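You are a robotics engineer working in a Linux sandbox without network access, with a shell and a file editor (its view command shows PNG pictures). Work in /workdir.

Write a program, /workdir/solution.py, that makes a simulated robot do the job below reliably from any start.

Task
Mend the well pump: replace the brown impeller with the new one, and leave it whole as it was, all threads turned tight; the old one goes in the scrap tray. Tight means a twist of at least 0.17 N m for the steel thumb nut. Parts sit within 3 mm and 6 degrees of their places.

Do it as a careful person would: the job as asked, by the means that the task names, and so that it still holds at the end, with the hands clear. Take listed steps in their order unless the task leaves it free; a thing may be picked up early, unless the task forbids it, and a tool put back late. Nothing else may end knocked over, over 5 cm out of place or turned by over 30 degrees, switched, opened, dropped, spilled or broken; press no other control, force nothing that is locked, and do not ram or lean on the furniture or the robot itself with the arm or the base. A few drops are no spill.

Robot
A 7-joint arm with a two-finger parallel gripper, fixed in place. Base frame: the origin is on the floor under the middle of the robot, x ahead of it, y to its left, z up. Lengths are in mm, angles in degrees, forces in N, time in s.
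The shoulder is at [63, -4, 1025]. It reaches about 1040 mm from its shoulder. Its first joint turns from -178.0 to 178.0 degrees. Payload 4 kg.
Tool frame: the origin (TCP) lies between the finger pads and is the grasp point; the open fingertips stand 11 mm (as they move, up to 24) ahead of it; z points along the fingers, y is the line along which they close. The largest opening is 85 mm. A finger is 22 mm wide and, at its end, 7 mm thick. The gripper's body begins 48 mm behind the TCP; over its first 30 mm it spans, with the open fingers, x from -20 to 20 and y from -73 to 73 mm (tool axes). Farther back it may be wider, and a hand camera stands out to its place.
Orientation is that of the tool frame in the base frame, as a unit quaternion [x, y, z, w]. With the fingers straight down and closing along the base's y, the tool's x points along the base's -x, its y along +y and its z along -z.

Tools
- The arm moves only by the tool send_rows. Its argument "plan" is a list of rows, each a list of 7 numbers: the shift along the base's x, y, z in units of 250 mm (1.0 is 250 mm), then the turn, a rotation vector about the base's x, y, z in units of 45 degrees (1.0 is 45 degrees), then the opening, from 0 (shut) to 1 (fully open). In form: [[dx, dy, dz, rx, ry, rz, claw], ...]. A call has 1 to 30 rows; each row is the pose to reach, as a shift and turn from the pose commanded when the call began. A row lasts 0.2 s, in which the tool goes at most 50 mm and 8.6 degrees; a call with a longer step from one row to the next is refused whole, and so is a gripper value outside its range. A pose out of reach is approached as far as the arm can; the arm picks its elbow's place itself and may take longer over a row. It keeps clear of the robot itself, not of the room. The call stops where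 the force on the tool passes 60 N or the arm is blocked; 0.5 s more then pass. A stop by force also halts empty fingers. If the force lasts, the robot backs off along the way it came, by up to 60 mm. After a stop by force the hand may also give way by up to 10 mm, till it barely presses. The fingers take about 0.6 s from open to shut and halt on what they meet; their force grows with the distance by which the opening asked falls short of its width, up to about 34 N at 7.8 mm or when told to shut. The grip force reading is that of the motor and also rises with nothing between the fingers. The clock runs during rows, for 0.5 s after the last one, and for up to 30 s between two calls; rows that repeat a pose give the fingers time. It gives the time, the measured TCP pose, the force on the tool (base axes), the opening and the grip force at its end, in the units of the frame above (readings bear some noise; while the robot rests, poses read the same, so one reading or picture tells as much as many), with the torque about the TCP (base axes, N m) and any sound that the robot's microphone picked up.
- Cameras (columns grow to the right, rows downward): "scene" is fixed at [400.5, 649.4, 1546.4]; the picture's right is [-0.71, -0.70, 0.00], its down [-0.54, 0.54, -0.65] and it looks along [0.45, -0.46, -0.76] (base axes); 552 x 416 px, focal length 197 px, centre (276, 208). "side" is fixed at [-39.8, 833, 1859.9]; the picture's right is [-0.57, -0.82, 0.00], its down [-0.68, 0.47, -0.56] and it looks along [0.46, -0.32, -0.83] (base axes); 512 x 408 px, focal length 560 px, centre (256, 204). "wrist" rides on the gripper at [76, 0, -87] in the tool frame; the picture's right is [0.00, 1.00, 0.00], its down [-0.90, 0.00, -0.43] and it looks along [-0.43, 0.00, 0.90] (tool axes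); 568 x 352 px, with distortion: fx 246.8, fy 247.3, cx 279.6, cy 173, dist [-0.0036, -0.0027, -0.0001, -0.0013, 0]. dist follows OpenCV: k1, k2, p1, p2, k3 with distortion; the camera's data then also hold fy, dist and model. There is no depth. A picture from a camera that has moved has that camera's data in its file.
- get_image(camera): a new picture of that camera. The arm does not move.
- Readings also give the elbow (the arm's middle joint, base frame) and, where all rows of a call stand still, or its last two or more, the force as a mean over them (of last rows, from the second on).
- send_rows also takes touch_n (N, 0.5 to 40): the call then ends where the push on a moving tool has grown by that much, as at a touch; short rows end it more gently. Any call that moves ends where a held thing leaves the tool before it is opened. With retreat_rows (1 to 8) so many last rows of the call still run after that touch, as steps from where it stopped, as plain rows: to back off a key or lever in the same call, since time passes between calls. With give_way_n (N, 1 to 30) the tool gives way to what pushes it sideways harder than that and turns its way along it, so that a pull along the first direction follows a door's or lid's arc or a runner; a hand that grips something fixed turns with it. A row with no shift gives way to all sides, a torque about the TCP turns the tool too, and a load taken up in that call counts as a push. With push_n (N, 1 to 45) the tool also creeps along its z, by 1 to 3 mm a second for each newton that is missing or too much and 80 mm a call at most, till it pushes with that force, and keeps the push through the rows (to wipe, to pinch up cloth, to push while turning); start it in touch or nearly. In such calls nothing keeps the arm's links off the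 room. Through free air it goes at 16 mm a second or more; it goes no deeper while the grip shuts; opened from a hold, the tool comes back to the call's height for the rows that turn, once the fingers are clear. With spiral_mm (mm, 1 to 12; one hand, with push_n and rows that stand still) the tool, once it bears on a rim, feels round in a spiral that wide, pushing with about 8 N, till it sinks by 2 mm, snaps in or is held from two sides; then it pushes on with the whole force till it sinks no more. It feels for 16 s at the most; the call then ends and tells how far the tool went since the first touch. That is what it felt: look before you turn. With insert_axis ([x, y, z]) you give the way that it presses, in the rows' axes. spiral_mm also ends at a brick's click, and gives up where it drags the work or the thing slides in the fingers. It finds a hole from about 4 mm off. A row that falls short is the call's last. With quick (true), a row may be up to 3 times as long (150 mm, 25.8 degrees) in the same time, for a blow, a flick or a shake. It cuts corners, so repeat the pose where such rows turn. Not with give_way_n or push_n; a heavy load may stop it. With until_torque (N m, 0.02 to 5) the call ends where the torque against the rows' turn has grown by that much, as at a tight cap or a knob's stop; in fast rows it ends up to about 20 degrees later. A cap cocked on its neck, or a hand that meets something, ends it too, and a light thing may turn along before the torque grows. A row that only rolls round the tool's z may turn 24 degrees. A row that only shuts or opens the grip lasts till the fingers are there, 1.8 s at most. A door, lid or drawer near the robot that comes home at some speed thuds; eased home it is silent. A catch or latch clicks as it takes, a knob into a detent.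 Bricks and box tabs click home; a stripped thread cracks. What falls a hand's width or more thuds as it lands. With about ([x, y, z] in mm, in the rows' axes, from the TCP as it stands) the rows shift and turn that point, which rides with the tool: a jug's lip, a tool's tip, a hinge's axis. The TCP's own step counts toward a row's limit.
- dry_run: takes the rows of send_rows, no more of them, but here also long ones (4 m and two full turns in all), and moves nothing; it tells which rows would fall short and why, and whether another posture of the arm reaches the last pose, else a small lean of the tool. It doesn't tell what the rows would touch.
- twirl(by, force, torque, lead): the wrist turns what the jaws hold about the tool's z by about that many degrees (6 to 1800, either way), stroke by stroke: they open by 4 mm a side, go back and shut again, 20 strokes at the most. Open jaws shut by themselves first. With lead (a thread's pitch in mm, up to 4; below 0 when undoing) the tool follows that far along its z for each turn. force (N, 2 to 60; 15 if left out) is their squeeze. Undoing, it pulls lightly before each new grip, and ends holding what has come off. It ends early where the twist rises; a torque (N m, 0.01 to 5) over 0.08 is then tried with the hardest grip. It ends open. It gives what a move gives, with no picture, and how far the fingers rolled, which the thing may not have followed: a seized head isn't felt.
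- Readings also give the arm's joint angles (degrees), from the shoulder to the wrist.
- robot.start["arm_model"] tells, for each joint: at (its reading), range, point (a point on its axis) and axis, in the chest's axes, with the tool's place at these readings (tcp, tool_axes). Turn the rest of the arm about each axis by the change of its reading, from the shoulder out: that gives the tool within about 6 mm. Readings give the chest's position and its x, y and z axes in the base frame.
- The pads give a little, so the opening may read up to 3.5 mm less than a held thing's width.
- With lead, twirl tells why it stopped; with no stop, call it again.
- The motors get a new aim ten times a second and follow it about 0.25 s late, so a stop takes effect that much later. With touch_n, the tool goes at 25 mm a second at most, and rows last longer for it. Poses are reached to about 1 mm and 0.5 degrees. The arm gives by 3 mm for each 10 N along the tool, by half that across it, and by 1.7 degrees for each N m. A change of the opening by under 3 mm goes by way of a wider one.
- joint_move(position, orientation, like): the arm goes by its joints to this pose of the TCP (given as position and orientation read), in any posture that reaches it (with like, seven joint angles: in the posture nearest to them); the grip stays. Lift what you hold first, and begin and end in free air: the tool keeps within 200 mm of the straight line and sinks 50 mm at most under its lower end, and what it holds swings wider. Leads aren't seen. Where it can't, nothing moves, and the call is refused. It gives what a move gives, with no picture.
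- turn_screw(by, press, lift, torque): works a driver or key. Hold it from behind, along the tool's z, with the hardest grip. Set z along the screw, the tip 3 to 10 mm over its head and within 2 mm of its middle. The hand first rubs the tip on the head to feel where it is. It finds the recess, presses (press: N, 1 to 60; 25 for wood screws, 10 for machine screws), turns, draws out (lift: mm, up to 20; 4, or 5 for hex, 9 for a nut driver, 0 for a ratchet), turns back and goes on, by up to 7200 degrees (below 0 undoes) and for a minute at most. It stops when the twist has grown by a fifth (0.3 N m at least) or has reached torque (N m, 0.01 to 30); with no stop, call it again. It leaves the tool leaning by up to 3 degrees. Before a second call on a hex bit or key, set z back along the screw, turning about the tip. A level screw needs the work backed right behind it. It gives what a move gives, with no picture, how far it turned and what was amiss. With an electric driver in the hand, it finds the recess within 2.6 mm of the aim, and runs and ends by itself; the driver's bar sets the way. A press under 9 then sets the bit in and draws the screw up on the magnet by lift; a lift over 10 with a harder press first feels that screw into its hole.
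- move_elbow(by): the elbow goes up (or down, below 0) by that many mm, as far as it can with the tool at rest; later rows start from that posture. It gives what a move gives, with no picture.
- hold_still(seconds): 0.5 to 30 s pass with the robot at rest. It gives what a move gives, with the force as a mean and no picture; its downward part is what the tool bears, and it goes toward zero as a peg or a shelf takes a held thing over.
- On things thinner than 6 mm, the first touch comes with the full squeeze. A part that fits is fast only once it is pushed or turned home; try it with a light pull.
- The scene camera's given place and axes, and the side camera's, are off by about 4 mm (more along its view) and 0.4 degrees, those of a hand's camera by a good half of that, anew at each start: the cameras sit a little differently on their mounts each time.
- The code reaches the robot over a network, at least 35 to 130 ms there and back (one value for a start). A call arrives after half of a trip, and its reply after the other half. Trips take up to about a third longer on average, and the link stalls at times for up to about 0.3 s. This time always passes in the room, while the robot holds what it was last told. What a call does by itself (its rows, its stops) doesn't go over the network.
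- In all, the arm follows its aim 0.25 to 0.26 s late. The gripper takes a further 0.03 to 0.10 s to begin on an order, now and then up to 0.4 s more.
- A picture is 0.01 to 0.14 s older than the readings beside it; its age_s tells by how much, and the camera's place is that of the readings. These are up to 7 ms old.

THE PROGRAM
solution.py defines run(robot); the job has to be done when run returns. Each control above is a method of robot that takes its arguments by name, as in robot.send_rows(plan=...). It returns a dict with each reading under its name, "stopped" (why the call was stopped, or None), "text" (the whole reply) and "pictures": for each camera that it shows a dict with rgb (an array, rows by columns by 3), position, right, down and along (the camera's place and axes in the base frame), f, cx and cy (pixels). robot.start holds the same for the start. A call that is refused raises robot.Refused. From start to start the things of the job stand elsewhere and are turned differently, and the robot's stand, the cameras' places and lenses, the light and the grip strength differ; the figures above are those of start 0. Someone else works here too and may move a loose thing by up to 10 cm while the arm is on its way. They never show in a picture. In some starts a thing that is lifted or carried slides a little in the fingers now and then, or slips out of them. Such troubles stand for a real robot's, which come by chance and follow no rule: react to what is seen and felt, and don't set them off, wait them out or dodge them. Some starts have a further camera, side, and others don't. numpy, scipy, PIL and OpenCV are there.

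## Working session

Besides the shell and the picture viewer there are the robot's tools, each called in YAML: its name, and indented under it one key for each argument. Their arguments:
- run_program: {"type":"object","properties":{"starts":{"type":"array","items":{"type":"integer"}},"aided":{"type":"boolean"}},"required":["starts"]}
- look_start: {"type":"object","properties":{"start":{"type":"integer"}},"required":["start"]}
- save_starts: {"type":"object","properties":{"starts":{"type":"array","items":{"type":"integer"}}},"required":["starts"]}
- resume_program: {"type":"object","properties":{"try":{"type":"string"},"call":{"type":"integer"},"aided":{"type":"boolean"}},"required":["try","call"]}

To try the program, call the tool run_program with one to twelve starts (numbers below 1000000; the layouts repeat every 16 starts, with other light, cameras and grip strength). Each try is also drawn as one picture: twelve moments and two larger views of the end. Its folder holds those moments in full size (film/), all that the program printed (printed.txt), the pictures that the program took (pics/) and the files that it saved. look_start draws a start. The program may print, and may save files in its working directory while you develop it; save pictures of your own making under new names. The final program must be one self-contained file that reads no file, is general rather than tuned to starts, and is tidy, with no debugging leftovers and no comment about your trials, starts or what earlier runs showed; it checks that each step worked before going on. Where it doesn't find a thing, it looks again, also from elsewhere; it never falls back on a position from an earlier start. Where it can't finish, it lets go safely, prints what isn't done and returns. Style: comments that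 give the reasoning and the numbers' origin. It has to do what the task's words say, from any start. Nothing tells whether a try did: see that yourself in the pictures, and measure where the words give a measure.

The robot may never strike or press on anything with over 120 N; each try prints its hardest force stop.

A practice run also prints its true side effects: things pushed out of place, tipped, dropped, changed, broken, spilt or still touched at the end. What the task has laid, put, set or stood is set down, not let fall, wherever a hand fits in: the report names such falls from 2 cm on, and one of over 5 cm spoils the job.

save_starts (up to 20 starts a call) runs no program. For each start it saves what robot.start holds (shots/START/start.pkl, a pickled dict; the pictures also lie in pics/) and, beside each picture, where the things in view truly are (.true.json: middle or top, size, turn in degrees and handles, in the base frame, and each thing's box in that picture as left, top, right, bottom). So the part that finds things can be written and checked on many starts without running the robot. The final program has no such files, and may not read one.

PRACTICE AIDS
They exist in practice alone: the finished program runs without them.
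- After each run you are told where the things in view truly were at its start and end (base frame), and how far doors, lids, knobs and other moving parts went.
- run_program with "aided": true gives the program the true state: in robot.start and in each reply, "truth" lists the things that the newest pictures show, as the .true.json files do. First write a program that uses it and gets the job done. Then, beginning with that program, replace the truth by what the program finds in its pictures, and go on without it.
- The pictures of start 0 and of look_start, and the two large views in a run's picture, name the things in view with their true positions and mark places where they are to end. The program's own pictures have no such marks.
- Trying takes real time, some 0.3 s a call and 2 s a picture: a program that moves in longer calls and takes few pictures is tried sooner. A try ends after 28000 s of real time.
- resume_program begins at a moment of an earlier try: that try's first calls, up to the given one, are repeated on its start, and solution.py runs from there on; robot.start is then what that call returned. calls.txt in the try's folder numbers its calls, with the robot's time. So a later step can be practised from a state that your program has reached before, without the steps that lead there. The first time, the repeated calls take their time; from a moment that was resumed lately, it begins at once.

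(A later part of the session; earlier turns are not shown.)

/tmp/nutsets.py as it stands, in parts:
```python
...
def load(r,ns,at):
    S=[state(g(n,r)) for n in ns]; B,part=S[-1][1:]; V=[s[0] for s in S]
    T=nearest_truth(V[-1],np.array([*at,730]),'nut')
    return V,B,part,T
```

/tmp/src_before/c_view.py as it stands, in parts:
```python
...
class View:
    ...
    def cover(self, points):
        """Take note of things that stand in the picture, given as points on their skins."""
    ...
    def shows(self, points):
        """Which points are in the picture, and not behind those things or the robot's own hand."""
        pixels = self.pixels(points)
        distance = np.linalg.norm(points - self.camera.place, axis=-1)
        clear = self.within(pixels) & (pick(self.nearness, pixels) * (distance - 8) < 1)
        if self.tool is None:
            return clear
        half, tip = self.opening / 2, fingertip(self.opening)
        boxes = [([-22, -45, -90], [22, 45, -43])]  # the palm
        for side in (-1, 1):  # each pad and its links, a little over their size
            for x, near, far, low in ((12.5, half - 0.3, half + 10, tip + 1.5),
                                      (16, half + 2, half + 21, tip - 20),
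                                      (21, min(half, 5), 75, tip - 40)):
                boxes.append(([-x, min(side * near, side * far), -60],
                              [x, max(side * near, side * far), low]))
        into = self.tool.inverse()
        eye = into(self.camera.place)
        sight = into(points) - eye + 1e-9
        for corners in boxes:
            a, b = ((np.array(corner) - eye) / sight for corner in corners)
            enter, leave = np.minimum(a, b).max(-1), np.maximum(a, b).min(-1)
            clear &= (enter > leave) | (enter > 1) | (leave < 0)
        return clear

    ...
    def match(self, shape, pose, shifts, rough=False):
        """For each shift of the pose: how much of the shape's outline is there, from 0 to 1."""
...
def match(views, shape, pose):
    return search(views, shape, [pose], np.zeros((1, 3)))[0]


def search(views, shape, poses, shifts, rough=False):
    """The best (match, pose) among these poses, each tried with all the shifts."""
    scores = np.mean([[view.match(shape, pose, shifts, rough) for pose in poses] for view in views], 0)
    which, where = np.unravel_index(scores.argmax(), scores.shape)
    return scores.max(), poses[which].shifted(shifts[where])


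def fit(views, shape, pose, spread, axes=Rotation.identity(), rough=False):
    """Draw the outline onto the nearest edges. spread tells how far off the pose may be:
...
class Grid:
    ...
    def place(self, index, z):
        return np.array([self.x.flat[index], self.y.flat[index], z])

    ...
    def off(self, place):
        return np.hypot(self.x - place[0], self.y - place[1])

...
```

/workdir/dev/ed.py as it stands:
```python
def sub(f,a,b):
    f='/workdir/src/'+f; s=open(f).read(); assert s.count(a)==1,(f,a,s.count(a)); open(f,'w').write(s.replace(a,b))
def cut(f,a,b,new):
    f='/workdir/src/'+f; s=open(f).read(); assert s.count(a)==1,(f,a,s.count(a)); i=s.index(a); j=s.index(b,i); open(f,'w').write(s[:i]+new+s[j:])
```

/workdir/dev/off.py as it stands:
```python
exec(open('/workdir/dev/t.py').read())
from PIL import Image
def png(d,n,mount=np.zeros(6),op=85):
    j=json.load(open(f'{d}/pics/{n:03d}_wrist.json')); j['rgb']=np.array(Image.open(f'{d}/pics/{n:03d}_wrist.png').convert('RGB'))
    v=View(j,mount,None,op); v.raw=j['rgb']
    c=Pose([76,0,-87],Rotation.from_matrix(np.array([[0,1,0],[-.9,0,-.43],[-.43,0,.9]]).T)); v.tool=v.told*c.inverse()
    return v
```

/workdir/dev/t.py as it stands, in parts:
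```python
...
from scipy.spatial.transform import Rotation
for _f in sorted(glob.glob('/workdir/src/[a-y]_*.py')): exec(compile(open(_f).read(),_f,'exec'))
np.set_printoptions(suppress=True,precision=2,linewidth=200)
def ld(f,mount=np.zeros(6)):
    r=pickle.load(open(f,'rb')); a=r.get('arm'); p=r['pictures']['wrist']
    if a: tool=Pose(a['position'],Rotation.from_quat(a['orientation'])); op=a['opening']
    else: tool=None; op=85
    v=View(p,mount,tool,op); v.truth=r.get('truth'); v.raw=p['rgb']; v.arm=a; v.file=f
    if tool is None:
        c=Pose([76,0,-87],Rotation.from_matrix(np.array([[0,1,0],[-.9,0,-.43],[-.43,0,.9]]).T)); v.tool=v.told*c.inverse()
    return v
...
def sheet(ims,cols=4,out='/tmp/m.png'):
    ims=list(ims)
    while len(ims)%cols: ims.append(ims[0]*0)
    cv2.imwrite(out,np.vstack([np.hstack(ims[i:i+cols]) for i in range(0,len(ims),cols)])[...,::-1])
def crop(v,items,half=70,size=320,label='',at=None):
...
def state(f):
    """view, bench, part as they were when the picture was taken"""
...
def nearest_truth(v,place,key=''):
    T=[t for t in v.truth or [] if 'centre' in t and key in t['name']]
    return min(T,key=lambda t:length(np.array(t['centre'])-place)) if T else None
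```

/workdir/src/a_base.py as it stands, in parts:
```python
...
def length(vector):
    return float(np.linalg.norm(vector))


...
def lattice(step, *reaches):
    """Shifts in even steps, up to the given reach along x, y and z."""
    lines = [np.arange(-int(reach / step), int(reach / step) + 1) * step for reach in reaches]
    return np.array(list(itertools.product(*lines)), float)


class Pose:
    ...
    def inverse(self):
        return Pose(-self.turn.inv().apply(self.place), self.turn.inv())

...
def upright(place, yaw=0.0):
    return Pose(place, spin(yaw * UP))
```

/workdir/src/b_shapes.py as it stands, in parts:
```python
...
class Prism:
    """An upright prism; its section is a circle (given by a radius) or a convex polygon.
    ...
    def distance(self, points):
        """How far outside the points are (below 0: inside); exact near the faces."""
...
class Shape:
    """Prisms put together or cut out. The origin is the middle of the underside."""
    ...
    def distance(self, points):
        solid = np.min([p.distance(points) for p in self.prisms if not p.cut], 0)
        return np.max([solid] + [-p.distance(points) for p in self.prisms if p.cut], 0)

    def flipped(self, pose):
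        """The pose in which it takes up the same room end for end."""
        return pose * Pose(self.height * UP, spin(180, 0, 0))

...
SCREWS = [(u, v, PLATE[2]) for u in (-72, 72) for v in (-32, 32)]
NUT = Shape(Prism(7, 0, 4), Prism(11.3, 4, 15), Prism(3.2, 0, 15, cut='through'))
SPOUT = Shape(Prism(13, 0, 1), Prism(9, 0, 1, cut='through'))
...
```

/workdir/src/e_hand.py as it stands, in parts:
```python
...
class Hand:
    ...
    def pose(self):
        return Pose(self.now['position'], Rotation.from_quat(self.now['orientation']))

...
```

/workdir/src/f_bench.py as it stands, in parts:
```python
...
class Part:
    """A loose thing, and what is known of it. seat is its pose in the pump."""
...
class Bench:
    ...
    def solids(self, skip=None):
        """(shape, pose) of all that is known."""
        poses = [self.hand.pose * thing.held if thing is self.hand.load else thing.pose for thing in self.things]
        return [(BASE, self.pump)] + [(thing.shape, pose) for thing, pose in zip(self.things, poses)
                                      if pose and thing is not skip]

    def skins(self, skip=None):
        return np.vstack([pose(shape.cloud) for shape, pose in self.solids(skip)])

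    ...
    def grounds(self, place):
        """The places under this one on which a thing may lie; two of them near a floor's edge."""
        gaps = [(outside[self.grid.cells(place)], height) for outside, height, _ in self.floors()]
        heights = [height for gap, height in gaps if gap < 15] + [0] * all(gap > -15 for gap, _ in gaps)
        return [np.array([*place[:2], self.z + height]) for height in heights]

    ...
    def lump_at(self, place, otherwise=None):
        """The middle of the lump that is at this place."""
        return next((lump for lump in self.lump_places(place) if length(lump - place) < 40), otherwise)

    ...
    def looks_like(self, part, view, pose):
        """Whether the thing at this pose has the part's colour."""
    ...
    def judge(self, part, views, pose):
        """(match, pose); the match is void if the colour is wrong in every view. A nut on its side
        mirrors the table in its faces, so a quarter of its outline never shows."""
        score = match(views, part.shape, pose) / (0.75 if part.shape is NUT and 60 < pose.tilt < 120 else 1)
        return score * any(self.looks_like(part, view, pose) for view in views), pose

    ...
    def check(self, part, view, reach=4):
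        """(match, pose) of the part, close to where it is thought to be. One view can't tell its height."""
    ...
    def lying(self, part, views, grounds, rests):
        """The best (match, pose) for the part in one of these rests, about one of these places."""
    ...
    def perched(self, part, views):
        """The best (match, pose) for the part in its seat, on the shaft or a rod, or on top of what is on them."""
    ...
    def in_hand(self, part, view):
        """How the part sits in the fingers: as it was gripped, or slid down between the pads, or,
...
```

View /tmp/m.png

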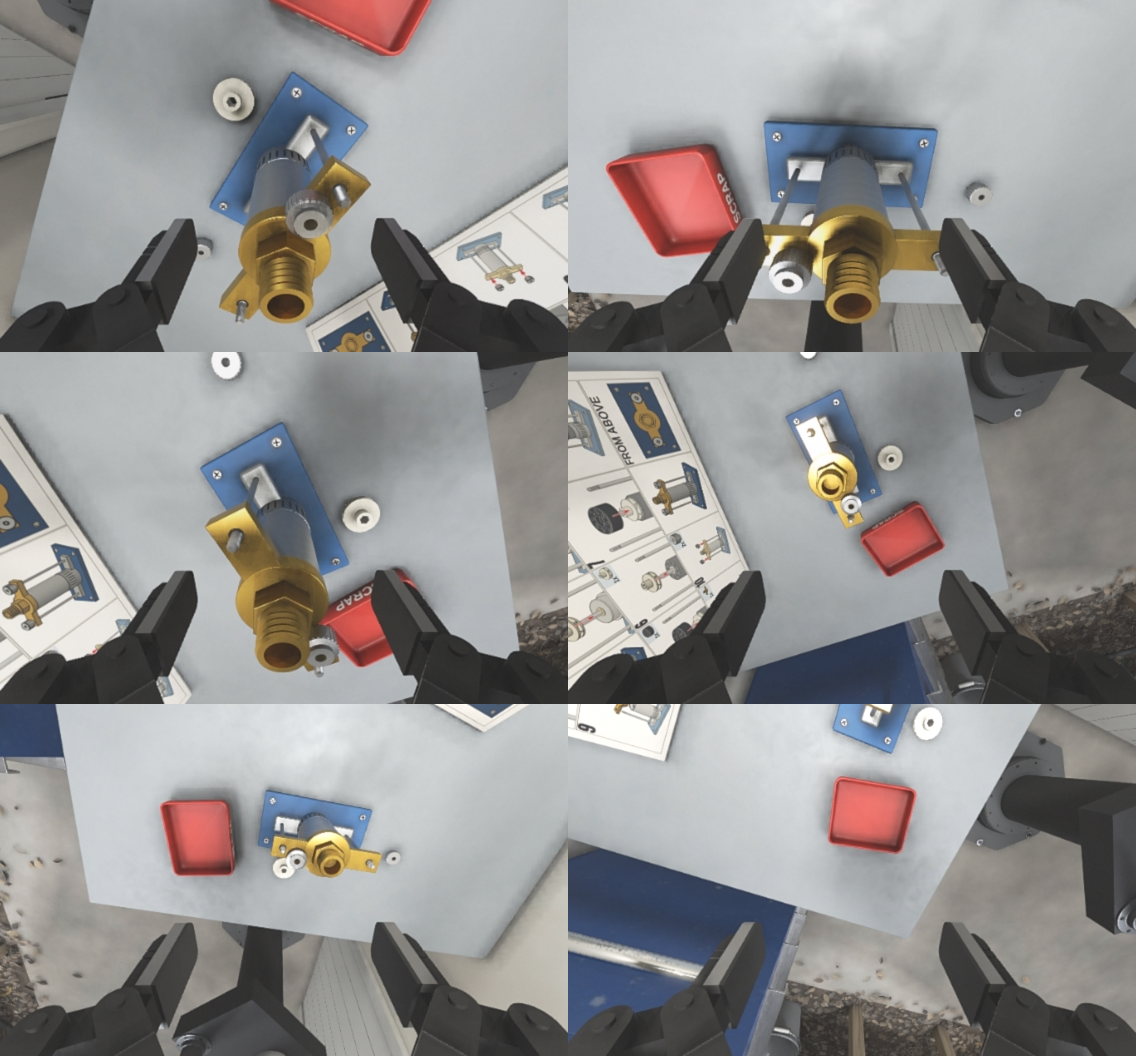

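```bash
cd /workdir && cat > /tmp/p.py <<'EOF'
exec(open('/workdir/dev/off.py').read())
d='runs/041_start8008'
r=pickle.load(open(sorted(glob.glob('runs/042_start8008/*take*nut.pkl'))[1],'rb'))
f=sorted(glob.glob('runs/042_start8008/*take*nut.pkl'))[1]
v0,B,part=state(f); print(part.seat.place, r['mount'], B.pump.place, B.pump.yaw)
part.pose=None
views=[png(d,n,r['mount']) for n in (156,161,165)]
for v in views: v.cover(B.skins(part))
true=NUT.flipped(upright([447,482,852.5],0)); print(B.pump.inverse()(true(NUT.middle)))
_,p=search(views,NUT,[true],lattice(.5,3,3,2)); p=fit(views,NUT,p,[2,2,2,3,3,0])
print(p(NUT.middle),p.tilt,B.judge(part,views,p),[match([v],NUT,p) for v in views],[B.looks_like(part,v,p) for v in views])
print('inside',[np.quantile(s.distance((pl.inverse()*p)(NUT.cloud)),0.1) for s,pl in B.solids(part)])
ol=B.likeliest
def lk(part,views,found):
    for s,p in sorted([x for x in found if x[1]],key=lambda x:-x[0])[:5]: print('   ',round(s,2),B.pump.inverse()(p(NUT.middle)),round(p.tilt))
    r=ol(part,views,found); print('->',r[0]); return r
B.likeliest=lk
s,q=B.perched(part,views); print(s, q and (q(NUT.middle),q.tilt))
sheet([crop(v,[(NUT,p)],40,400) for v in views],3)
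EOF
python /tmp/p.py
```

```text
[440.1  499.64 852.1 ] [-2.25 -2.51  3.3   0.1   0.11  0.08] [476.97 462.96 720.1 ] 135.14633261499242
[ 34.67   7.64 139.9 ]
[447.14 481.3  859.58] 177.3286318924706 (np.float64(0.25019312740276306), <__main__.Pose object at 0x7f120bb1b1d0>) [np.float64(0.4713370914671227), np.float64(0.2792422907411665), np.float64(0.0)] [True, True, False]
inside [np.float64(9.415851488561522), np.float64(103.890305179361), np.float64(159.22602557929252), np.float64(-0.06592601337176873), np.float64(10.512745631683252), np.float64(22.15003875561654), np.float64(24.045258442904295), np.float64(40.09030517936099), np.float64(38.89030517936099), np.float64(58.090305179360996), np.float64(56.89030517936099), np.float64(113.890305179361)]
    0.24 [ 34.42   7.8  139.5 ] 180
    0.19 [ 34.51   8.15 140.03] 175
    0.19 [ 35.24   8.6  139.5 ] 0
    0.15 [ 35.82   9.54 139.15] 3
    0.14 [ 36.94  12.37 142.26] 42
-> 0.0
    0.11 [ 40.28  10.14 145.45] 38
    0.09 [ 41.33  11.16 147.07] 142
    0.0 [-55.58   2.69 138.1 ] 27
    0.0 [-56.     3.1  139.46] 154
    0.0 [ -0.6    0.09 171.85] 1
-> 0.0
0.0 None
```

View /tmp/m.png

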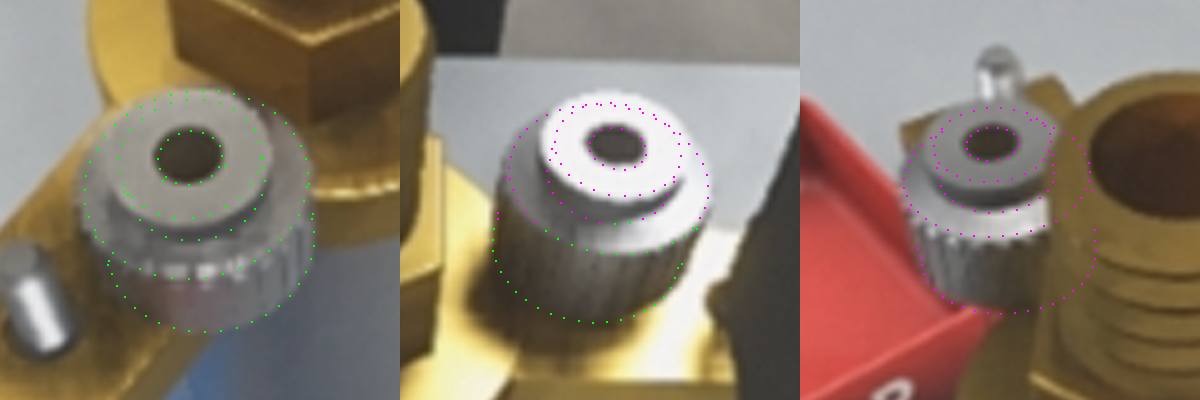

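```bash
cd /workdir && cat > /tmp/q.py <<'EOF'
exec(open('/workdir/dev/off.py').read())
seen={}
for f in sorted(glob.glob('runs/042_start8008/*.pkl')):
    r=pickle.load(open(f,'rb')); op=round(r['arm']['opening']/4)*4
    seen.setdefault(op,f)
print(seen.keys())
ims=[]
for op,f in sorted(seen.items()):
    r=pickle.load(open(f,'rb')); v=ld(f,r['mount'])
    cols,rows=np.meshgrid(np.arange(568),np.arange(352))
    ray=np.dstack([(cols-v.centre[0])/v.focal[0],(rows-v.centre[1])/v.focal[1],np.ones(cols.shape)])*300
    sh=v.shows(v.camera(ray.reshape(-1,3))).reshape(cols.shape)
    im=v.raw.copy(); e=sh^ndimage.binary_erosion(sh); im[e]=(255,0,255)
    im=im[130:].copy(); cv2.putText(im,str(r['arm']['opening']),(5,20),0,.6,(255,255,0)); ims.append(im)
sheet(ims,2)
EOF
python /tmp/q.py
```

```text
dict_keys([84, 0, 40, 24, 36, 48, 32, 68, 52, 60, 44, 28, 12, 16])
```

View /tmp/m.png

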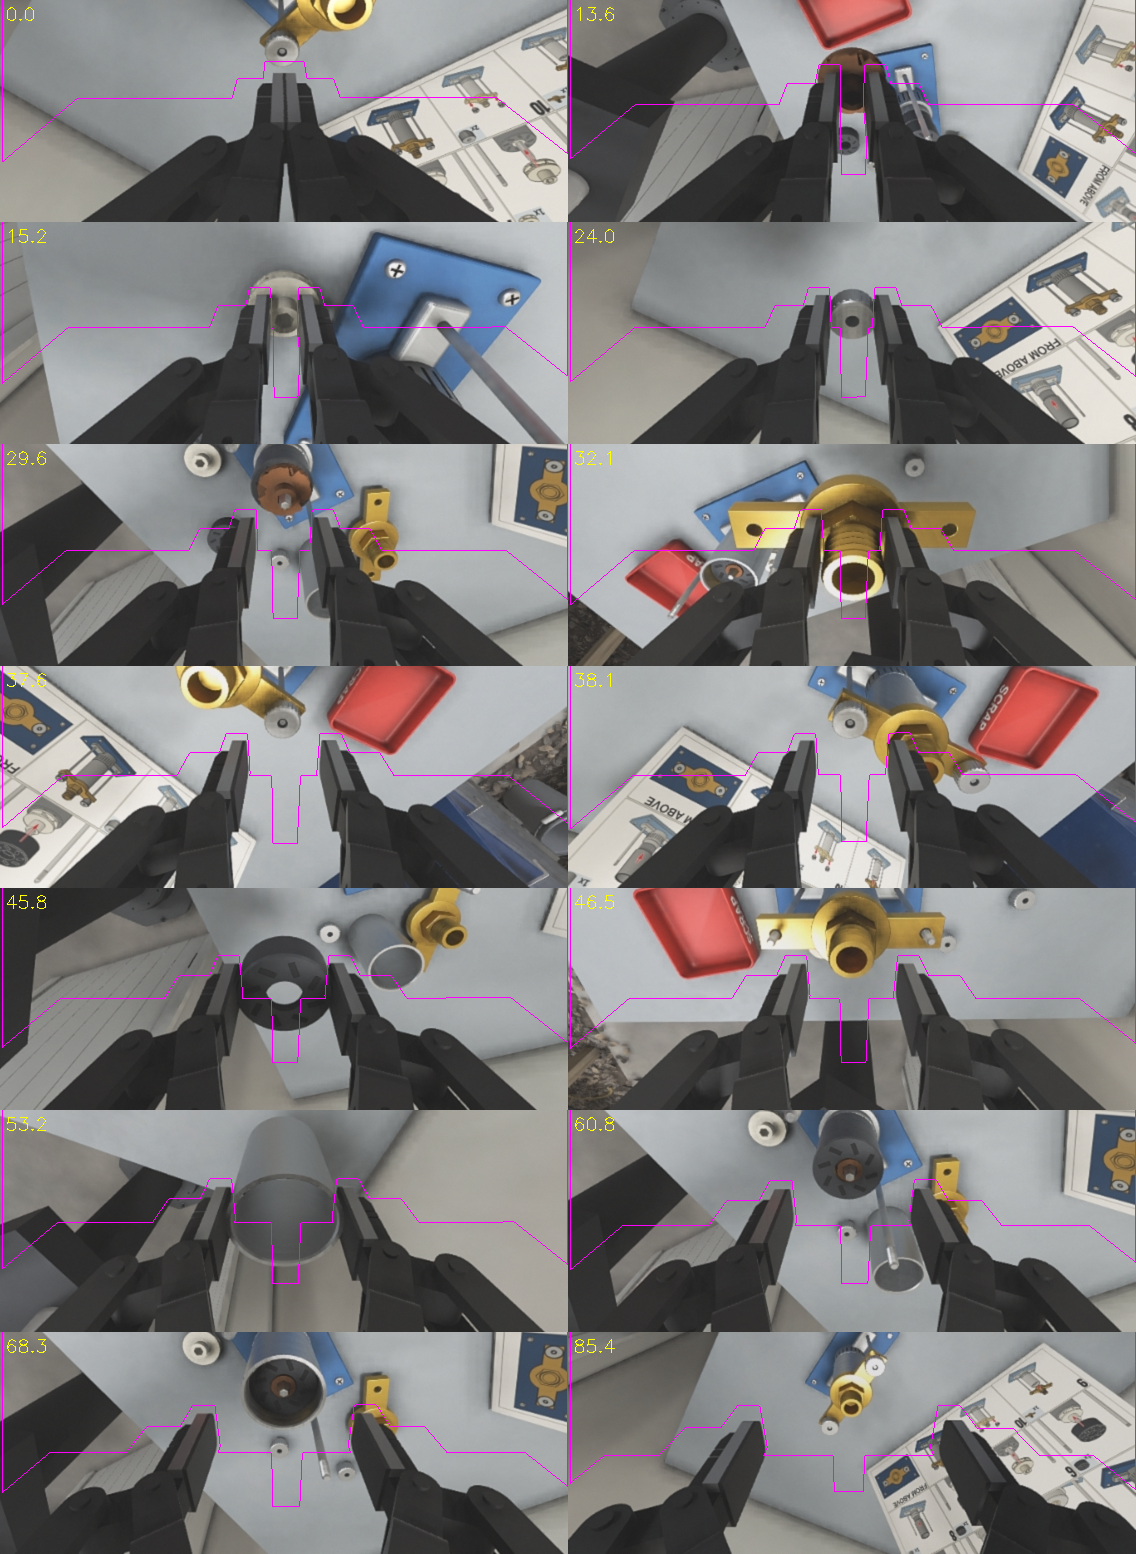

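```bash
cd /workdir && grep -h "SEEK nut" runs/*/log.txt | sed 's/np.float64//g' | cut -c1-170 | awk '{print}' | grep -o "tilt [0-9]* ('err.*" | sed "s/array//" | sort -k2 -n | head -70; ls runs/*/*.pkl | wc -l
```

```text
tilt 0 ('err', ([ 0.02,  0.11, -0.6 ]), 'true tilt', 0)
tilt 0 ('err', ([ 0.03, -0.29, -0.7 ]), 'true tilt', 0)
tilt 0 ('err', ([ 0.06, -0.09, -0.6 ]), 'true tilt', 0)
tilt 0 ('err', ([ 0.07,  0.58, -0.6 ]), 'true tilt', 0)
tilt 0 ('err', ([ 0.09, -0.23, -0.6 ]), 'true tilt', 0)
tilt 0 ('err', ([ 0.12, -0.07, -0.6 ]), 'true tilt', 0)
tilt 0 ('err', ([ 0.14,  0.28, -0.7 ]), 'true tilt', 0)
tilt 0 ('err', ([ 0.14,  0.36, -0.6 ]), 'true tilt', 0)
tilt 0 ('err', ([ 0.14, -0.11, -0.7 ]), 'true tilt', 0)
tilt 0 ('err', ([ 0.14, -0.41, -0.8 ]), 'true tilt', 0)
tilt 0 ('err', ([ 0.15,  0.07, -0.8 ]), 'true tilt', 0)
tilt 0 ('err', ([ 0.18,  0.22, -0.7 ]), 'true tilt', 0)
tilt 0 ('err', ([ 0.18, -0.27, -0.6 ]), 'true tilt', 0)
tilt 0 ('err', ([ 0.19, -0.44, -0.6 ]), 'true tilt', 0)
tilt 0 ('err', ([ 0.23,  0.11, -0.7 ]), 'true tilt', 0)
tilt 0 ('err', ([ 0.23, -0.86, -0.6 ]), 'true tilt', 0)
tilt 0 ('err', ([ 0.24,  0.12, -0.6 ]), 'true tilt', 0)
tilt 0 ('err', ([ 0.26,  0.05, -0.6 ]), 'true tilt', 0)
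tilt 0 ('err', ([ 0.27,  0.77, -0.6 ]), 'true tilt', 0)
tilt 0 ('err', ([ 0.32, -0.15, -0.6 ]), 'true tilt', 0)
tilt 0 ('err', ([ 0.36, -0.04, -0.7 ]), 'true tilt', 180)
tilt 0 ('err', ([ 0.45,  0.21, -0.5 ]), 'true tilt', 0)
tilt 0 ('err', ([ 0.47, -0.  , -0.8 ]), 'true tilt', 0)
tilt 0 ('err', ([ 0.48,  0.57, -0.6 ]), 'true tilt', 0)
tilt 0 ('err', ([ 0.49,  0.52, -0.8 ]), 'true tilt', 0)
tilt 0 ('err', ([ 0.53,  0.5 , -0.7 ]), 'true tilt', 0)
tilt 0 ('err', ([ 0.57,  0.2 , -0.7 ]), 'true tilt', 0)
tilt 0 ('err', ([ 0.63, -0.18, -0.7 ]), 'true tilt', 0)
tilt 0 ('err', ([ 0.63, -0.51, -0.6 ]), 'true tilt', 0)
tilt 0 ('err', ([ 0.63, -1.06, -0.7 ]), 'true tilt', 180)
tilt 0 ('err', ([ 0.64,  0.15, -0.7 ]), 'true tilt', 0)
tilt 0 ('err', ([ 0.81,  0.47, -0.7 ]), 'true tilt', 0)
tilt 0 ('err', ([ 0.89,  0.09, -0.6 ]), 'true tilt', 0)
tilt 0 ('err', ([ 0.9 ,  0.07, -0.6 ]), 'true tilt', 0)
tilt 0 ('err', ([ 1.13, -0.45, -0.7 ]), 'true tilt', 0)
tilt 0 ('err', ([-0.03,  0.13, -0.7 ]), 'true tilt', 0)
tilt 0 ('err', ([-0.03, -0.6 , -0.6 ]), 'true tilt', 0)
tilt 0 ('err', ([-0.05,  0.25, -0.8 ]), 'true tilt', 0)
tilt 0 ('err', ([-0.06, -0.03, -0.7 ]), 'true tilt', 0)
tilt 0 ('err', ([-0.1 , -0.56, -0.6 ]), 'true tilt', 0)
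tilt 0 ('err', ([-0.11,  0.44, -0.8 ]), 'true tilt', 0)
tilt 0 ('err', ([-0.15,  0.11, -0.5 ]), 'true tilt', 0)
tilt 0 ('err', ([-0.15, -0.03, -0.6 ]), 'true tilt', 0)
tilt 0 ('err', ([-0.15, -0.12, -0.7 ]), 'true tilt', 0)
tilt 0 ('err', ([-0.15, -0.34, -0.7 ]), 'true tilt', 0)
tilt 0 ('err', ([-0.16, -0.42, -0.6 ]), 'true tilt', 0)
tilt 0 ('err', ([-0.17, -0.13, -0.8 ]), 'true tilt', 0)
tilt 0 ('err', ([-0.19, -0.05, -0.8 ]), 'true tilt', 0)
tilt 0 ('err', ([-0.19, -0.08, -0.5 ]), 'true tilt', 0)
tilt 0 ('err', ([-0.19, -0.45, -0.6 ]), 'true tilt', 0)
tilt 0 ('err', ([-0.21, -0.29, -0.7 ]), 'true tilt', 0)
tilt 0 ('err', ([-0.22,  0.05, -0.5 ]), 'true tilt', 0)
tilt 0 ('err', ([-0.22,  0.63, -0.6 ]), 'true tilt', 0)
tilt 0 ('err', ([-0.23,  0.23, -0.7 ]), 'true tilt', 0)
tilt 0 ('err', ([-0.24, -0.34, -0.6 ]), 'true tilt', 0)
tilt 0 ('err', ([-0.25,  0.52, -0.6 ]), 'true tilt', 0)
tilt 0 ('err', ([-0.25, -0.65, -0.6 ]), 'true tilt', 0)
tilt 0 ('err', ([-0.29, -0.22, -0.5 ]), 'true tilt', 0)
tilt 0 ('err', ([-0.34,  0.  , -0.6 ]), 'true tilt', 0)
tilt 0 ('err', ([-0.34, -0.69, -0.6 ]), 'true tilt', 0)
tilt 0 ('err', ([-0.35, -0.34, -0.6 ]), 'true tilt', 0)
tilt 0 ('err', ([-0.4 , -0.42, -0.7 ]), 'true tilt', 0)
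tilt 0 ('err', ([-0.41,  0.19, -0.6 ]), 'true tilt', 0)
tilt 0 ('err', ([-0.43,  0.5 , -0.7 ]), 'true tilt', 0)
tilt 0 ('err', ([-0.49,  0.4 , -0.6 ]), 'true tilt', 0)
tilt 0 ('err', ([-0.5 ,  0.09, -0.5 ]), 'true tilt', 0)
tilt 0 ('err', ([-0.5 , -0.41, -0.6 ]), 'true tilt', 0)
tilt 0 ('err', ([-0.56, -0.44, -0.5 ]), 'true tilt', 0)
tilt 0 ('err', ([-0.58, -0.18, -0.6 ]), 'true tilt', 0)
tilt 0 ('err', ([-0.63,  0.17, -0.6 ]), 'true tilt', 0)
7924
```

```bash
cd /workdir && cp -r src dev/src_v4 && cat > /tmp/e.py <<'EOF'
exec(open('/workdir/dev/ed.py').read())
sub('c_view.py','''        boxes = [([-22, -45, -90], [22, 45, -43])]  # the palm
        for side in (-1, 1):  # each pad and its links, a little over their size
''','''        boxes = []
        for side in (-1, 1):  # each pad and its links, a little over their size; the palm is out of the picture
''')
sub('c_view.py','(21, min(half, 5), 75, tip - 40)','(21, max(0.75 * half - 5, 0), 75, tip - 40)')
EOF
python /tmp/e.py; python /tmp/q.py; cat > /tmp/n.py <<'EOF'
exec(open('/workdir/dev/off.py').read())
d='runs/041_start8008'
f=sorted(glob.glob('runs/042_start8008/*take*nut.pkl'))[1]; r=pickle.load(open(f,'rb'))
v0,B,part=state(f); part.pose=None
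views=[png(d,n,r['mount']) for n in (156,161,165)]
for v in views: v.cover(B.skins(part))
for rn in (7,7.5,8,8.5,9):
  row=[]
  for hn in (3,4,5,6):
    S=Shape(Prism(rn,0,hn),Prism(11.3,hn,15),Prism(3.2,0,15,cut='through'))
    true=S.flipped(upright([447,482,852.5],0))
    _,p=search(views,S,[true],lattice(.5,2,2,1)); p=fit(views,S,p,[2,2,2,1,1,0])
    row.append((round(match(views,S,p),3),round(p.place[2]-15,1)))
  print(rn,np.array(row).tolist())
EOF
python /tmp/n.py
```

```text
dict_keys([84, 0, 40, 24, 36, 48, 32, 68, 52, 60, 44, 28, 12, 16])
7 [[0.501, 852.4], [0.522, 852.3], [0.515, 852.5], [0.456, 853.1]]
7.5 [[0.543, 852.3], [0.575, 852.4], [0.556, 852.5], [0.504, 852.7]]
8 [[0.566, 852.3], [0.595, 852.4], [0.562, 852.4], [0.534, 852.4]]
8.5 [[0.548, 852.4], [0.561, 852.4], [0.532, 852.4], [0.521, 852.4]]
9 [[0.488, 852.4], [0.488, 852.1], [0.492, 852.4], [0.486, 852.5]]
```

View /tmp/m.png

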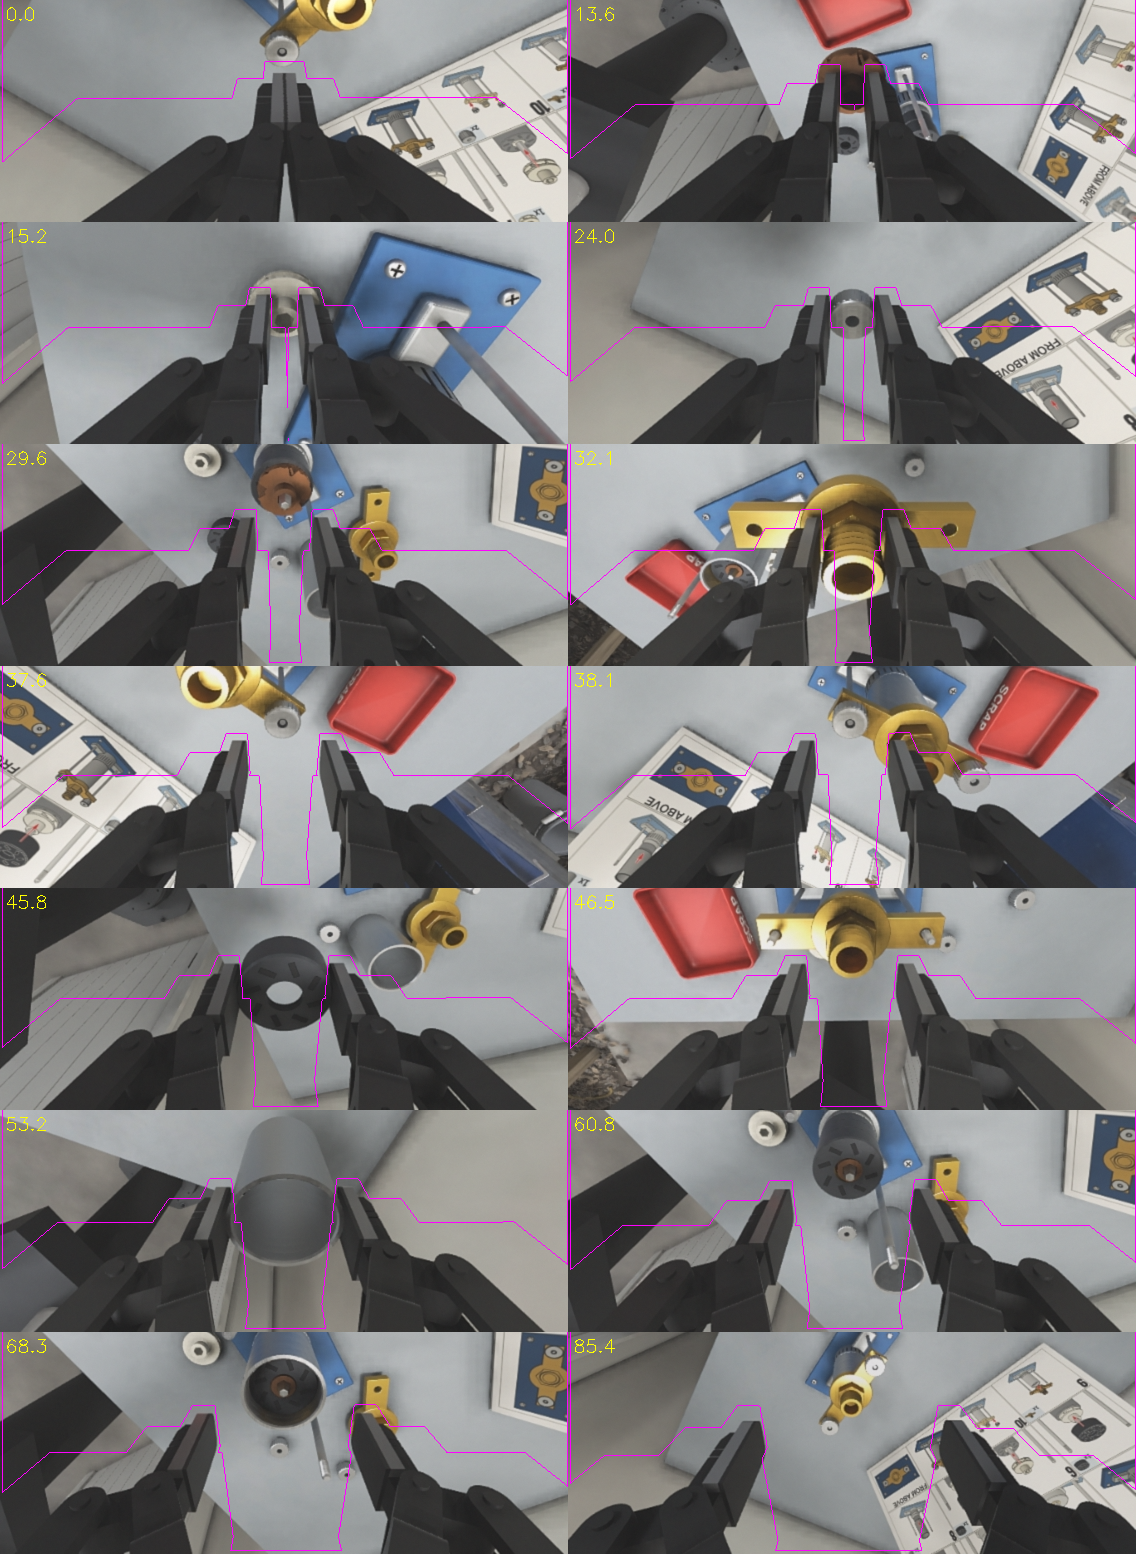

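```bash
cd /workdir && nproc && cat > /tmp/e.py <<'EOF'
exec(open('/workdir/dev/ed.py').read())
sub('c_view.py','(21, max(0.75 * half - 5, 0), 75, tip - 40)','(21, half * 2 / 3, 75, tip - 40)')
sub('b_shapes.py','Prism(7, 0, 4), Prism(11.3, 4, 15)','Prism(8, 0, 4), Prism(11.3, 4, 15)')
EOF
python /tmp/e.py; sed -i "s#glob.glob('/workdir/src/\[a-y\]_\*.py')#glob.glob(__import__('os').environ.get('SRC','/workdir/src')+'/[a-y]_*.py')#" dev/t.py; head -3 dev/t.py
grep -h "SEEK nut" runs/*/log.txt | grep -o "\] tilt [0-9]* .*true tilt.*" | sed -E "s/\] tilt ([0-9]+) .*true tilt', ([0-9]+).*/\1 \2/" | sort | uniq -c | sort -k2 -n | tr '\n' ';'
ls runs/*/*.pkl | sed -E 's/.*\/[0-9]+_//' | sort | uniq -c | sort -rn | head -50 | tr '\n' ';'
python - <<'EOF'
import pickle,glob
f=sorted(glob.glob('/workdir/runs/042_start8008/*check_hold*'))[3]; r=pickle.load(open(f,'rb')); print(f, r['truth'][:3], r['stack'])
EOF
```

```text
2
import sys,glob,pickle,time,json,numpy as np,cv2
from scipy.spatial.transform import Rotation
for _f in sorted(glob.glob(__import__('os').environ.get('SRC','/workdir/src')+'/[a-y]_*.py')): exec(compile(open(_f).read(),_f,'exec'))
      2 0 180;     79 0 0;      1 8 180;      1 79 90;      1 80 0;      2 80 90;      4 82 0;      2 89 90;      1 90 0;     19 90 90;      1 93 90;      9 180 180;    628 survey_.pkl;    599 confirm_nut.pkl;    584 close_views_nut.pkl;    517 check_hold_nut.pkl;    362 confirm_newimpeller.pkl;    332 find_pump_.pkl;    281 take_nut.pkl;    271 confirm_head.pkl;    265 confirm_diffuser.pkl;    255 confirm_sleeve.pkl;    250 check_hold_diffuser.pkl;    236 check_hold_head.pkl;    225 vantages_nut.pkl;    223 confirm_impeller.pkl;    210 check_hold_sleeve.pkl;    203 close_views_head.pkl;    159 close_views_sleeve.pkl;    157 touch_height_.pkl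;    151 check_hold_newimpeller.pkl;    149 check_hold_impeller.pkl;    136 take_head.pkl;    132 take_sleeve.pkl;    124 close_views_newimpeller.pkl;    121 take_diffuser.pkl;    119 take_impeller.pkl;    118 close_views_diffuser.pkl;    101 refit_newimpeller.pkl;    100 refit_diffuser.pkl;     98 refit_sleeve.pkl;     95 refit_head.pkl;     83 close_views_impeller.pkl;     78 vantages_head.pkl;     74 vantages_sleeve.pkl;     50 vantages_newimpeller.pkl;     47 cal.pkl;     40 fetch_nut.pkl;     33 vantages_diffuser.pkl;     27 vantages_impeller.pkl;     25 fetch_newimpeller.pkl;     24 over.pkl;     22 fetch_sleeve.pkl;     22 fetch_diffuser.pkl;     20 fetch_head.pkl;     18 feel_of_nut.pkl;     14 vantages_.pkl;     11 feel_of_newimpeller.pkl;     11 feel_of_head.pkl;     11 feel_of_diffuser.pkl;     10 t.pkl;     10 feel_of_sleeve.pkl;/workdir/runs/042_start8008/014_check_hold_sleeve.pkl [{'name': 'black diffuser', 'centre': [477.0, 462.0, 785.0], 'size': [46.0, 46.0, 18.0], 'yaw': -45.0, 'tilt': 0, 'foot_top_z': [776.0, 794.0]}, {'name': 'black diffuser', 'centre': [477.0, 462.0, 803.0], 'size': [46.0, 46.0, 18.0], 'yaw': -45.0, 'tilt': 0, 'foot_top_z': [794.0, 812.0]}, {'name': 'impeller', 'centre': [399.0, 433.0, 729.0], 'size': [38.0, 38.0, 18.0], 'yaw': 165.0, 'tilt': 0, 'foot_top_z': [720.0, 738.0]}] ['park', 'check_hold', 'look', 'look']
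```

```bash
cd /workdir && cat > dev/reg.py <<'EOF'
import os; os.environ['OMP_NUM_THREADS']=os.environ['OPENBLAS_NUM_THREADS']='1'
exec(open('/workdir/dev/t.py').read()); cv2.setNumThreads(1)
kind,tag=sys.argv[1:3]; out={}
def ok(f):
    r=pickle.load(open(f,'rb')); return r.get('truth') and 'pump' in r and 'lumps' in r and r.get('part') is not None
def err(v,part,pose):
    if pose is None: return None
    t=nearest_truth(v,pose(part.shape.middle),part.name.split()[-1])
    return t and (pose(part.shape.middle)-t['centre'],pose.tilt,t['tilt'],pose.yaw,t['yaw'])
if kind=='hand':
    for f in sorted(glob.glob('runs/*/*check_hold*.pkl'))[::2]:
        if not ok(f): continue
        v,B,part=state(f)
        if part.held is None: continue
        p=v.tool*B.in_hand(part,v); out[f]=(part.name,match([v],part.shape,p),err(v,part,p))
if kind=='check':
    for f in sorted(glob.glob('runs/*/*confirm*.pkl'))[::2]+sorted(glob.glob('runs/*/*refit*.pkl'))[::2]:
        if not ok(f): continue
        v,B,part=state(f)
        if part.pose is None: continue
        s,p=B.check(part,v); out[f]=(part.name,s,err(v,part,p))
if kind=='seek':
    n=0
    for d in sorted(glob.glob('runs/*')):
        fs=sorted(glob.glob(d+'/*close_views*.pkl'))
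        for k in range(0,len(fs)-2,3):
            tri=fs[k:k+3]; ids=[int(x.split('/')[-1][:3]) for x in tri]
            if ids[2]-ids[0]!=2 or not all(map(ok,tri)): continue
            n+=1
            if 'nut' not in tri[0] and n%2: continue
            S=[state(f) for f in tri]; views=[s[0] for s in S]; _,B,part=S[2]
            spot=np.mean([v.tool.place for v in views],0); spot[2]=B.z; part.pose=None
            if length((spot-B.pump.place)[:2])<8 and part.seat: s,p=B.perched(part,views); how='perched'
            else: s,p=B.lying(part,views,B.grounds(B.lump_at(spot,spot)),Part.RESTS[part.shape]); how='lying'
            t=nearest_truth(views[2],spot,part.name.split()[-1])
            out[tri[0]]=(part.name,s,err(views[2],part,p),how,t and length((t['centre']-spot)[:2]))
pickle.dump(out,open(f'/tmp/reg_{kind}_{tag}.pkl','wb'))
EOF
(for k in hand check seek; do SRC=/workdir/dev/src_v4 python dev/reg.py $k old; done > /tmp/old.log 2>&1) & 
cp -r src /tmp/src_new; (for k in hand check seek; do SRC=/tmp/src_new python dev/reg.py $k new; done > /tmp/new.log 2>&1) ; wait; cat /tmp/old.log /tmp/new.log; ls /tmp/reg_*
```

```text
Still running in the background as job /tmp/bash_jobs.1000/85b6867f4622 (pid 12347).
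```

```bash
cd /workdir && ls /tmp/reg_*; cat /tmp/old.log /tmp/new.log; cat > dev/cmp.py <<'EOF'
import pickle,sys,numpy as np
np.set_printoptions(suppress=True,precision=2,linewidth=200)
kind=sys.argv[1]; tags=sys.argv[2:] or ['old','new']
A,B=(pickle.load(open(f'/tmp/reg_{kind}_{t}.pkl','rb')) for t in tags)
def e(x): return (np.nan,np.nan,np.nan) if x[2] is None else (np.linalg.norm(x[2][0][:2]),abs(x[2][0][2]),abs(x[2][1]-x[2][2]) if x[0]!='sleeve' else min(abs(x[2][1]-x[2][2]),abs(180-x[2][1]-x[2][2])))
for name in sorted({x[0] for x in A.values()}):
    K=[k for k in A if A[k][0]==name]
    for t,R in zip(tags,(A,B)):
        E=np.array([e(R[k]) for k in K]); S=np.array([R[k][1] for k in K])
        print(f'{name:13s}{t}',len(K),'score',np.percentile(S,[2,10,50]),'xy',np.nanpercentile(E[:,0],[50,90,98]),'z',np.nanpercentile(E[:,1],[50,90,98]),'tilt',np.nanpercentile(E[:,2],[50,90,98]))
for k in A:
    a,b=np.nan_to_num(e(A[k]),nan=99),np.nan_to_num(e(B[k]),nan=99)
    if (np.abs(a-b)>[1.5,2,6]).any() or abs(A[k][1]-B[k][1])>.15: print(k[5:],f'{A[k][1]:.2f} {B[k][1]:.2f}',a,b,A[k][3:4], A[k][4:] and A[k][4] and round(A[k][4]))
EOF
python dev/cmp.py hand; python dev/cmp.py check
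```

```text
/tmp/reg_check_new.pkl
/tmp/reg_check_old.pkl
/tmp/reg_hand_new.pkl
/tmp/reg_hand_old.pkl
diffuser     old 131 score [0.36 0.4  0.54] xy [0.56 1.17 1.49] z [0.27 0.6  0.97] tilt [  0.27 179.74 179.93]
diffuser     new 131 score [0.41 0.44 0.56] xy [0.56 1.17 1.49] z [0.27 0.6  0.97] tilt [  0.27 179.74 179.93]
head         old 122 score [0.29 0.51 0.63] xy [0.55 0.97 1.46] z [0.3  0.69 1.22] tilt [0.25 0.82 2.34]
head         new 122 score [0.34 0.53 0.64] xy [0.55 0.97 1.46] z [0.3  0.69 1.22] tilt [0.25 0.81 1.99]
impeller     old 62 score [0.32 0.35 0.43] xy [0.49 0.79 1.04] z [0.32 0.7  0.93] tilt [0.28 0.82 0.98]
impeller     new 62 score [0.32 0.35 0.43] xy [0.49 0.79 1.04] z [0.32 0.7  0.93] tilt [0.28 0.82 0.98]
new impeller old 82 score [0.32 0.36 0.46] xy [0.52 0.85 1.  ] z [0.25 0.59 1.49] tilt [0.28 0.87 0.98]
new impeller new 82 score [0.32 0.38 0.47] xy [0.52 0.85 1.  ] z [0.25 0.59 1.49] tilt [0.28 0.87 0.98]
nut          old 259 score [0.32 0.41 0.54] xy [0.56 1.07 2.53] z [0.3  0.71 4.33] tilt [  0.23   0.87 164.55]
nut          new 259 score [0.32 0.41 0.52] xy [0.56 1.07 2.66] z [0.3  0.7  4.03] tilt [  0.23   0.87 165.26]
sleeve       old 98 score [0.35 0.41 0.48] xy [0.55 0.91 1.17] z [0.3  0.73 0.9 ] tilt [0.23 0.56 0.8 ]
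sleeve       new 98 score [0.39 0.43 0.49] xy [0.56 0.91 1.17] z [0.3  0.73 0.9 ] tilt [0.22 0.56 0.8 ]
016_start21/070_check_hold_nut.pkl 0.45 0.25 [  8.3    6.67 163.85] [  2.55   0.2  179.55] () ()
020_start0/016_check_hold_nut.pkl 0.42 0.49 [ 1.17  6.52 19.74] [ 0.85  3.65 12.61] () ()
020_start3/011_check_hold_nut.pkl 0.35 0.43 [  0.68   4.79 119.85] [ 3.14  6.88 95.92] () ()
diffuser     old 183 score [0.48 0.53 0.66] xy [0.65 1.12 1.43] z [0.1  0.2  0.33] tilt [0.   0.   0.87]
diffuser     new 183 score [0.48 0.53 0.66] xy [0.65 1.12 1.43] z [0.1  0.2  0.33] tilt [0.   0.   0.87]
head         old 194 score [0.34 0.57 0.63] xy [0.61 1.1  2.11] z [0.6  0.71 1.71] tilt [0.   1.   3.41]
head         new 194 score [0.35 0.57 0.63] xy [0.62 1.1  2.11] z [0.6  0.71 1.71] tilt [0.   1.   3.41]
impeller     old 111 score [0.41 0.45 0.5 ] xy [0.62 1.14 1.55] z [0.21 1.1  2.72] tilt [0. 0. 0.]
impeller     new 111 score [0.41 0.45 0.5 ] xy [0.62 1.14 1.55] z [0.21 1.1  2.72] tilt [0. 0. 0.]
new impeller old 207 score [0.1  0.6  0.66] xy [ 0.55  1.05 50.71] z [0.1 0.3 1. ] tilt [0.   0.12 0.28]
new impeller new 207 score [0.1  0.6  0.66] xy [ 0.55  1.05 50.71] z [0.1 0.3 1. ] tilt [0.   0.12 0.28]
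nut          old 297 score [0.26 0.54 0.72] xy [  0.63   1.31 279.77] z [ 0.61  0.8  13.  ] tilt [ 0.    0.   89.48]
nut          new 297 score [0.26 0.53 0.72] xy [  0.63   1.23 279.77] z [ 0.61  0.8  13.  ] tilt [ 0.    0.   89.48]
sleeve       old 156 score [0.25 0.46 0.61] xy [ 0.56  1.28 31.48] z [0.1  0.35 6.1 ] tilt [ 0.    0.   42.03]
sleeve       new 156 score [0.25 0.46 0.61] xy [ 0.56  1.28 31.48] z [0.1  0.35 6.1 ] tilt [ 0.    0.   42.03]
020_start0/036_confirm_nut.pkl 0.52 0.52 [2.6 0.6 0. ] [0.27 0.6  0.  ] () ()
029_start4014/057_confirm_nut.pkl 0.34 0.35 [4.39 0.7  0.  ] [0.26 0.7  0.  ] () ()
```

```bash
cd /workdir && python - <<'EOF'
import pickle
A=pickle.load(open('/tmp/reg_hand_new.pkl','rb'))
for k,x in A.items():
    if x[0]=='diffuser' and x[2] and abs(x[2][1]-x[2][2])>90: print(k[5:],round(x[1],2),round(x[2][1]),x[2][2])
EOF
```

```text
029_start4002/061_check_hold_diffuser.pkl 0.41 0 180
029_start4002/074_check_hold_diffuser.pkl 0.44 0 180
029_start4002/076_check_hold_diffuser.pkl 0.45 0 180
029_start4002/080_check_hold_diffuser.pkl 0.47 0 180
029_start4002/082_check_hold_diffuser.pkl 0.43 0 180
029_start4002/086_check_hold_diffuser.pkl 0.43 0 180
029_start4002/088_check_hold_diffuser.pkl 0.42 0 180
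029_start4002/092_check_hold_diffuser.pkl 0.43 0 180
029_start4002/094_check_hold_diffuser.pkl 0.41 0 179
029_start4002/098_check_hold_diffuser.pkl 0.45 0 180
029_start4002/100_check_hold_diffuser.pkl 0.42 0 180
029_start4002/104_check_hold_diffuser.pkl 0.47 0 179
029_start4002/106_check_hold_diffuser.pkl 0.47 0 180
029_start4002/110_check_hold_diffuser.pkl 0.45 0 180
029_start4002/112_check_hold_diffuser.pkl 0.44 0 180
029_start4002/116_check_hold_diffuser.pkl 0.43 0 180
029_start4002/118_check_hold_diffuser.pkl 0.41 0 180
029_start4002/122_check_hold_diffuser.pkl 0.44 0 180
029_start4002/124_check_hold_diffuser.pkl 0.4 0 180
029_start4002/128_check_hold_diffuser.pkl 0.42 0 180
029_start4002/130_check_hold_diffuser.pkl 0.44 0 179
```

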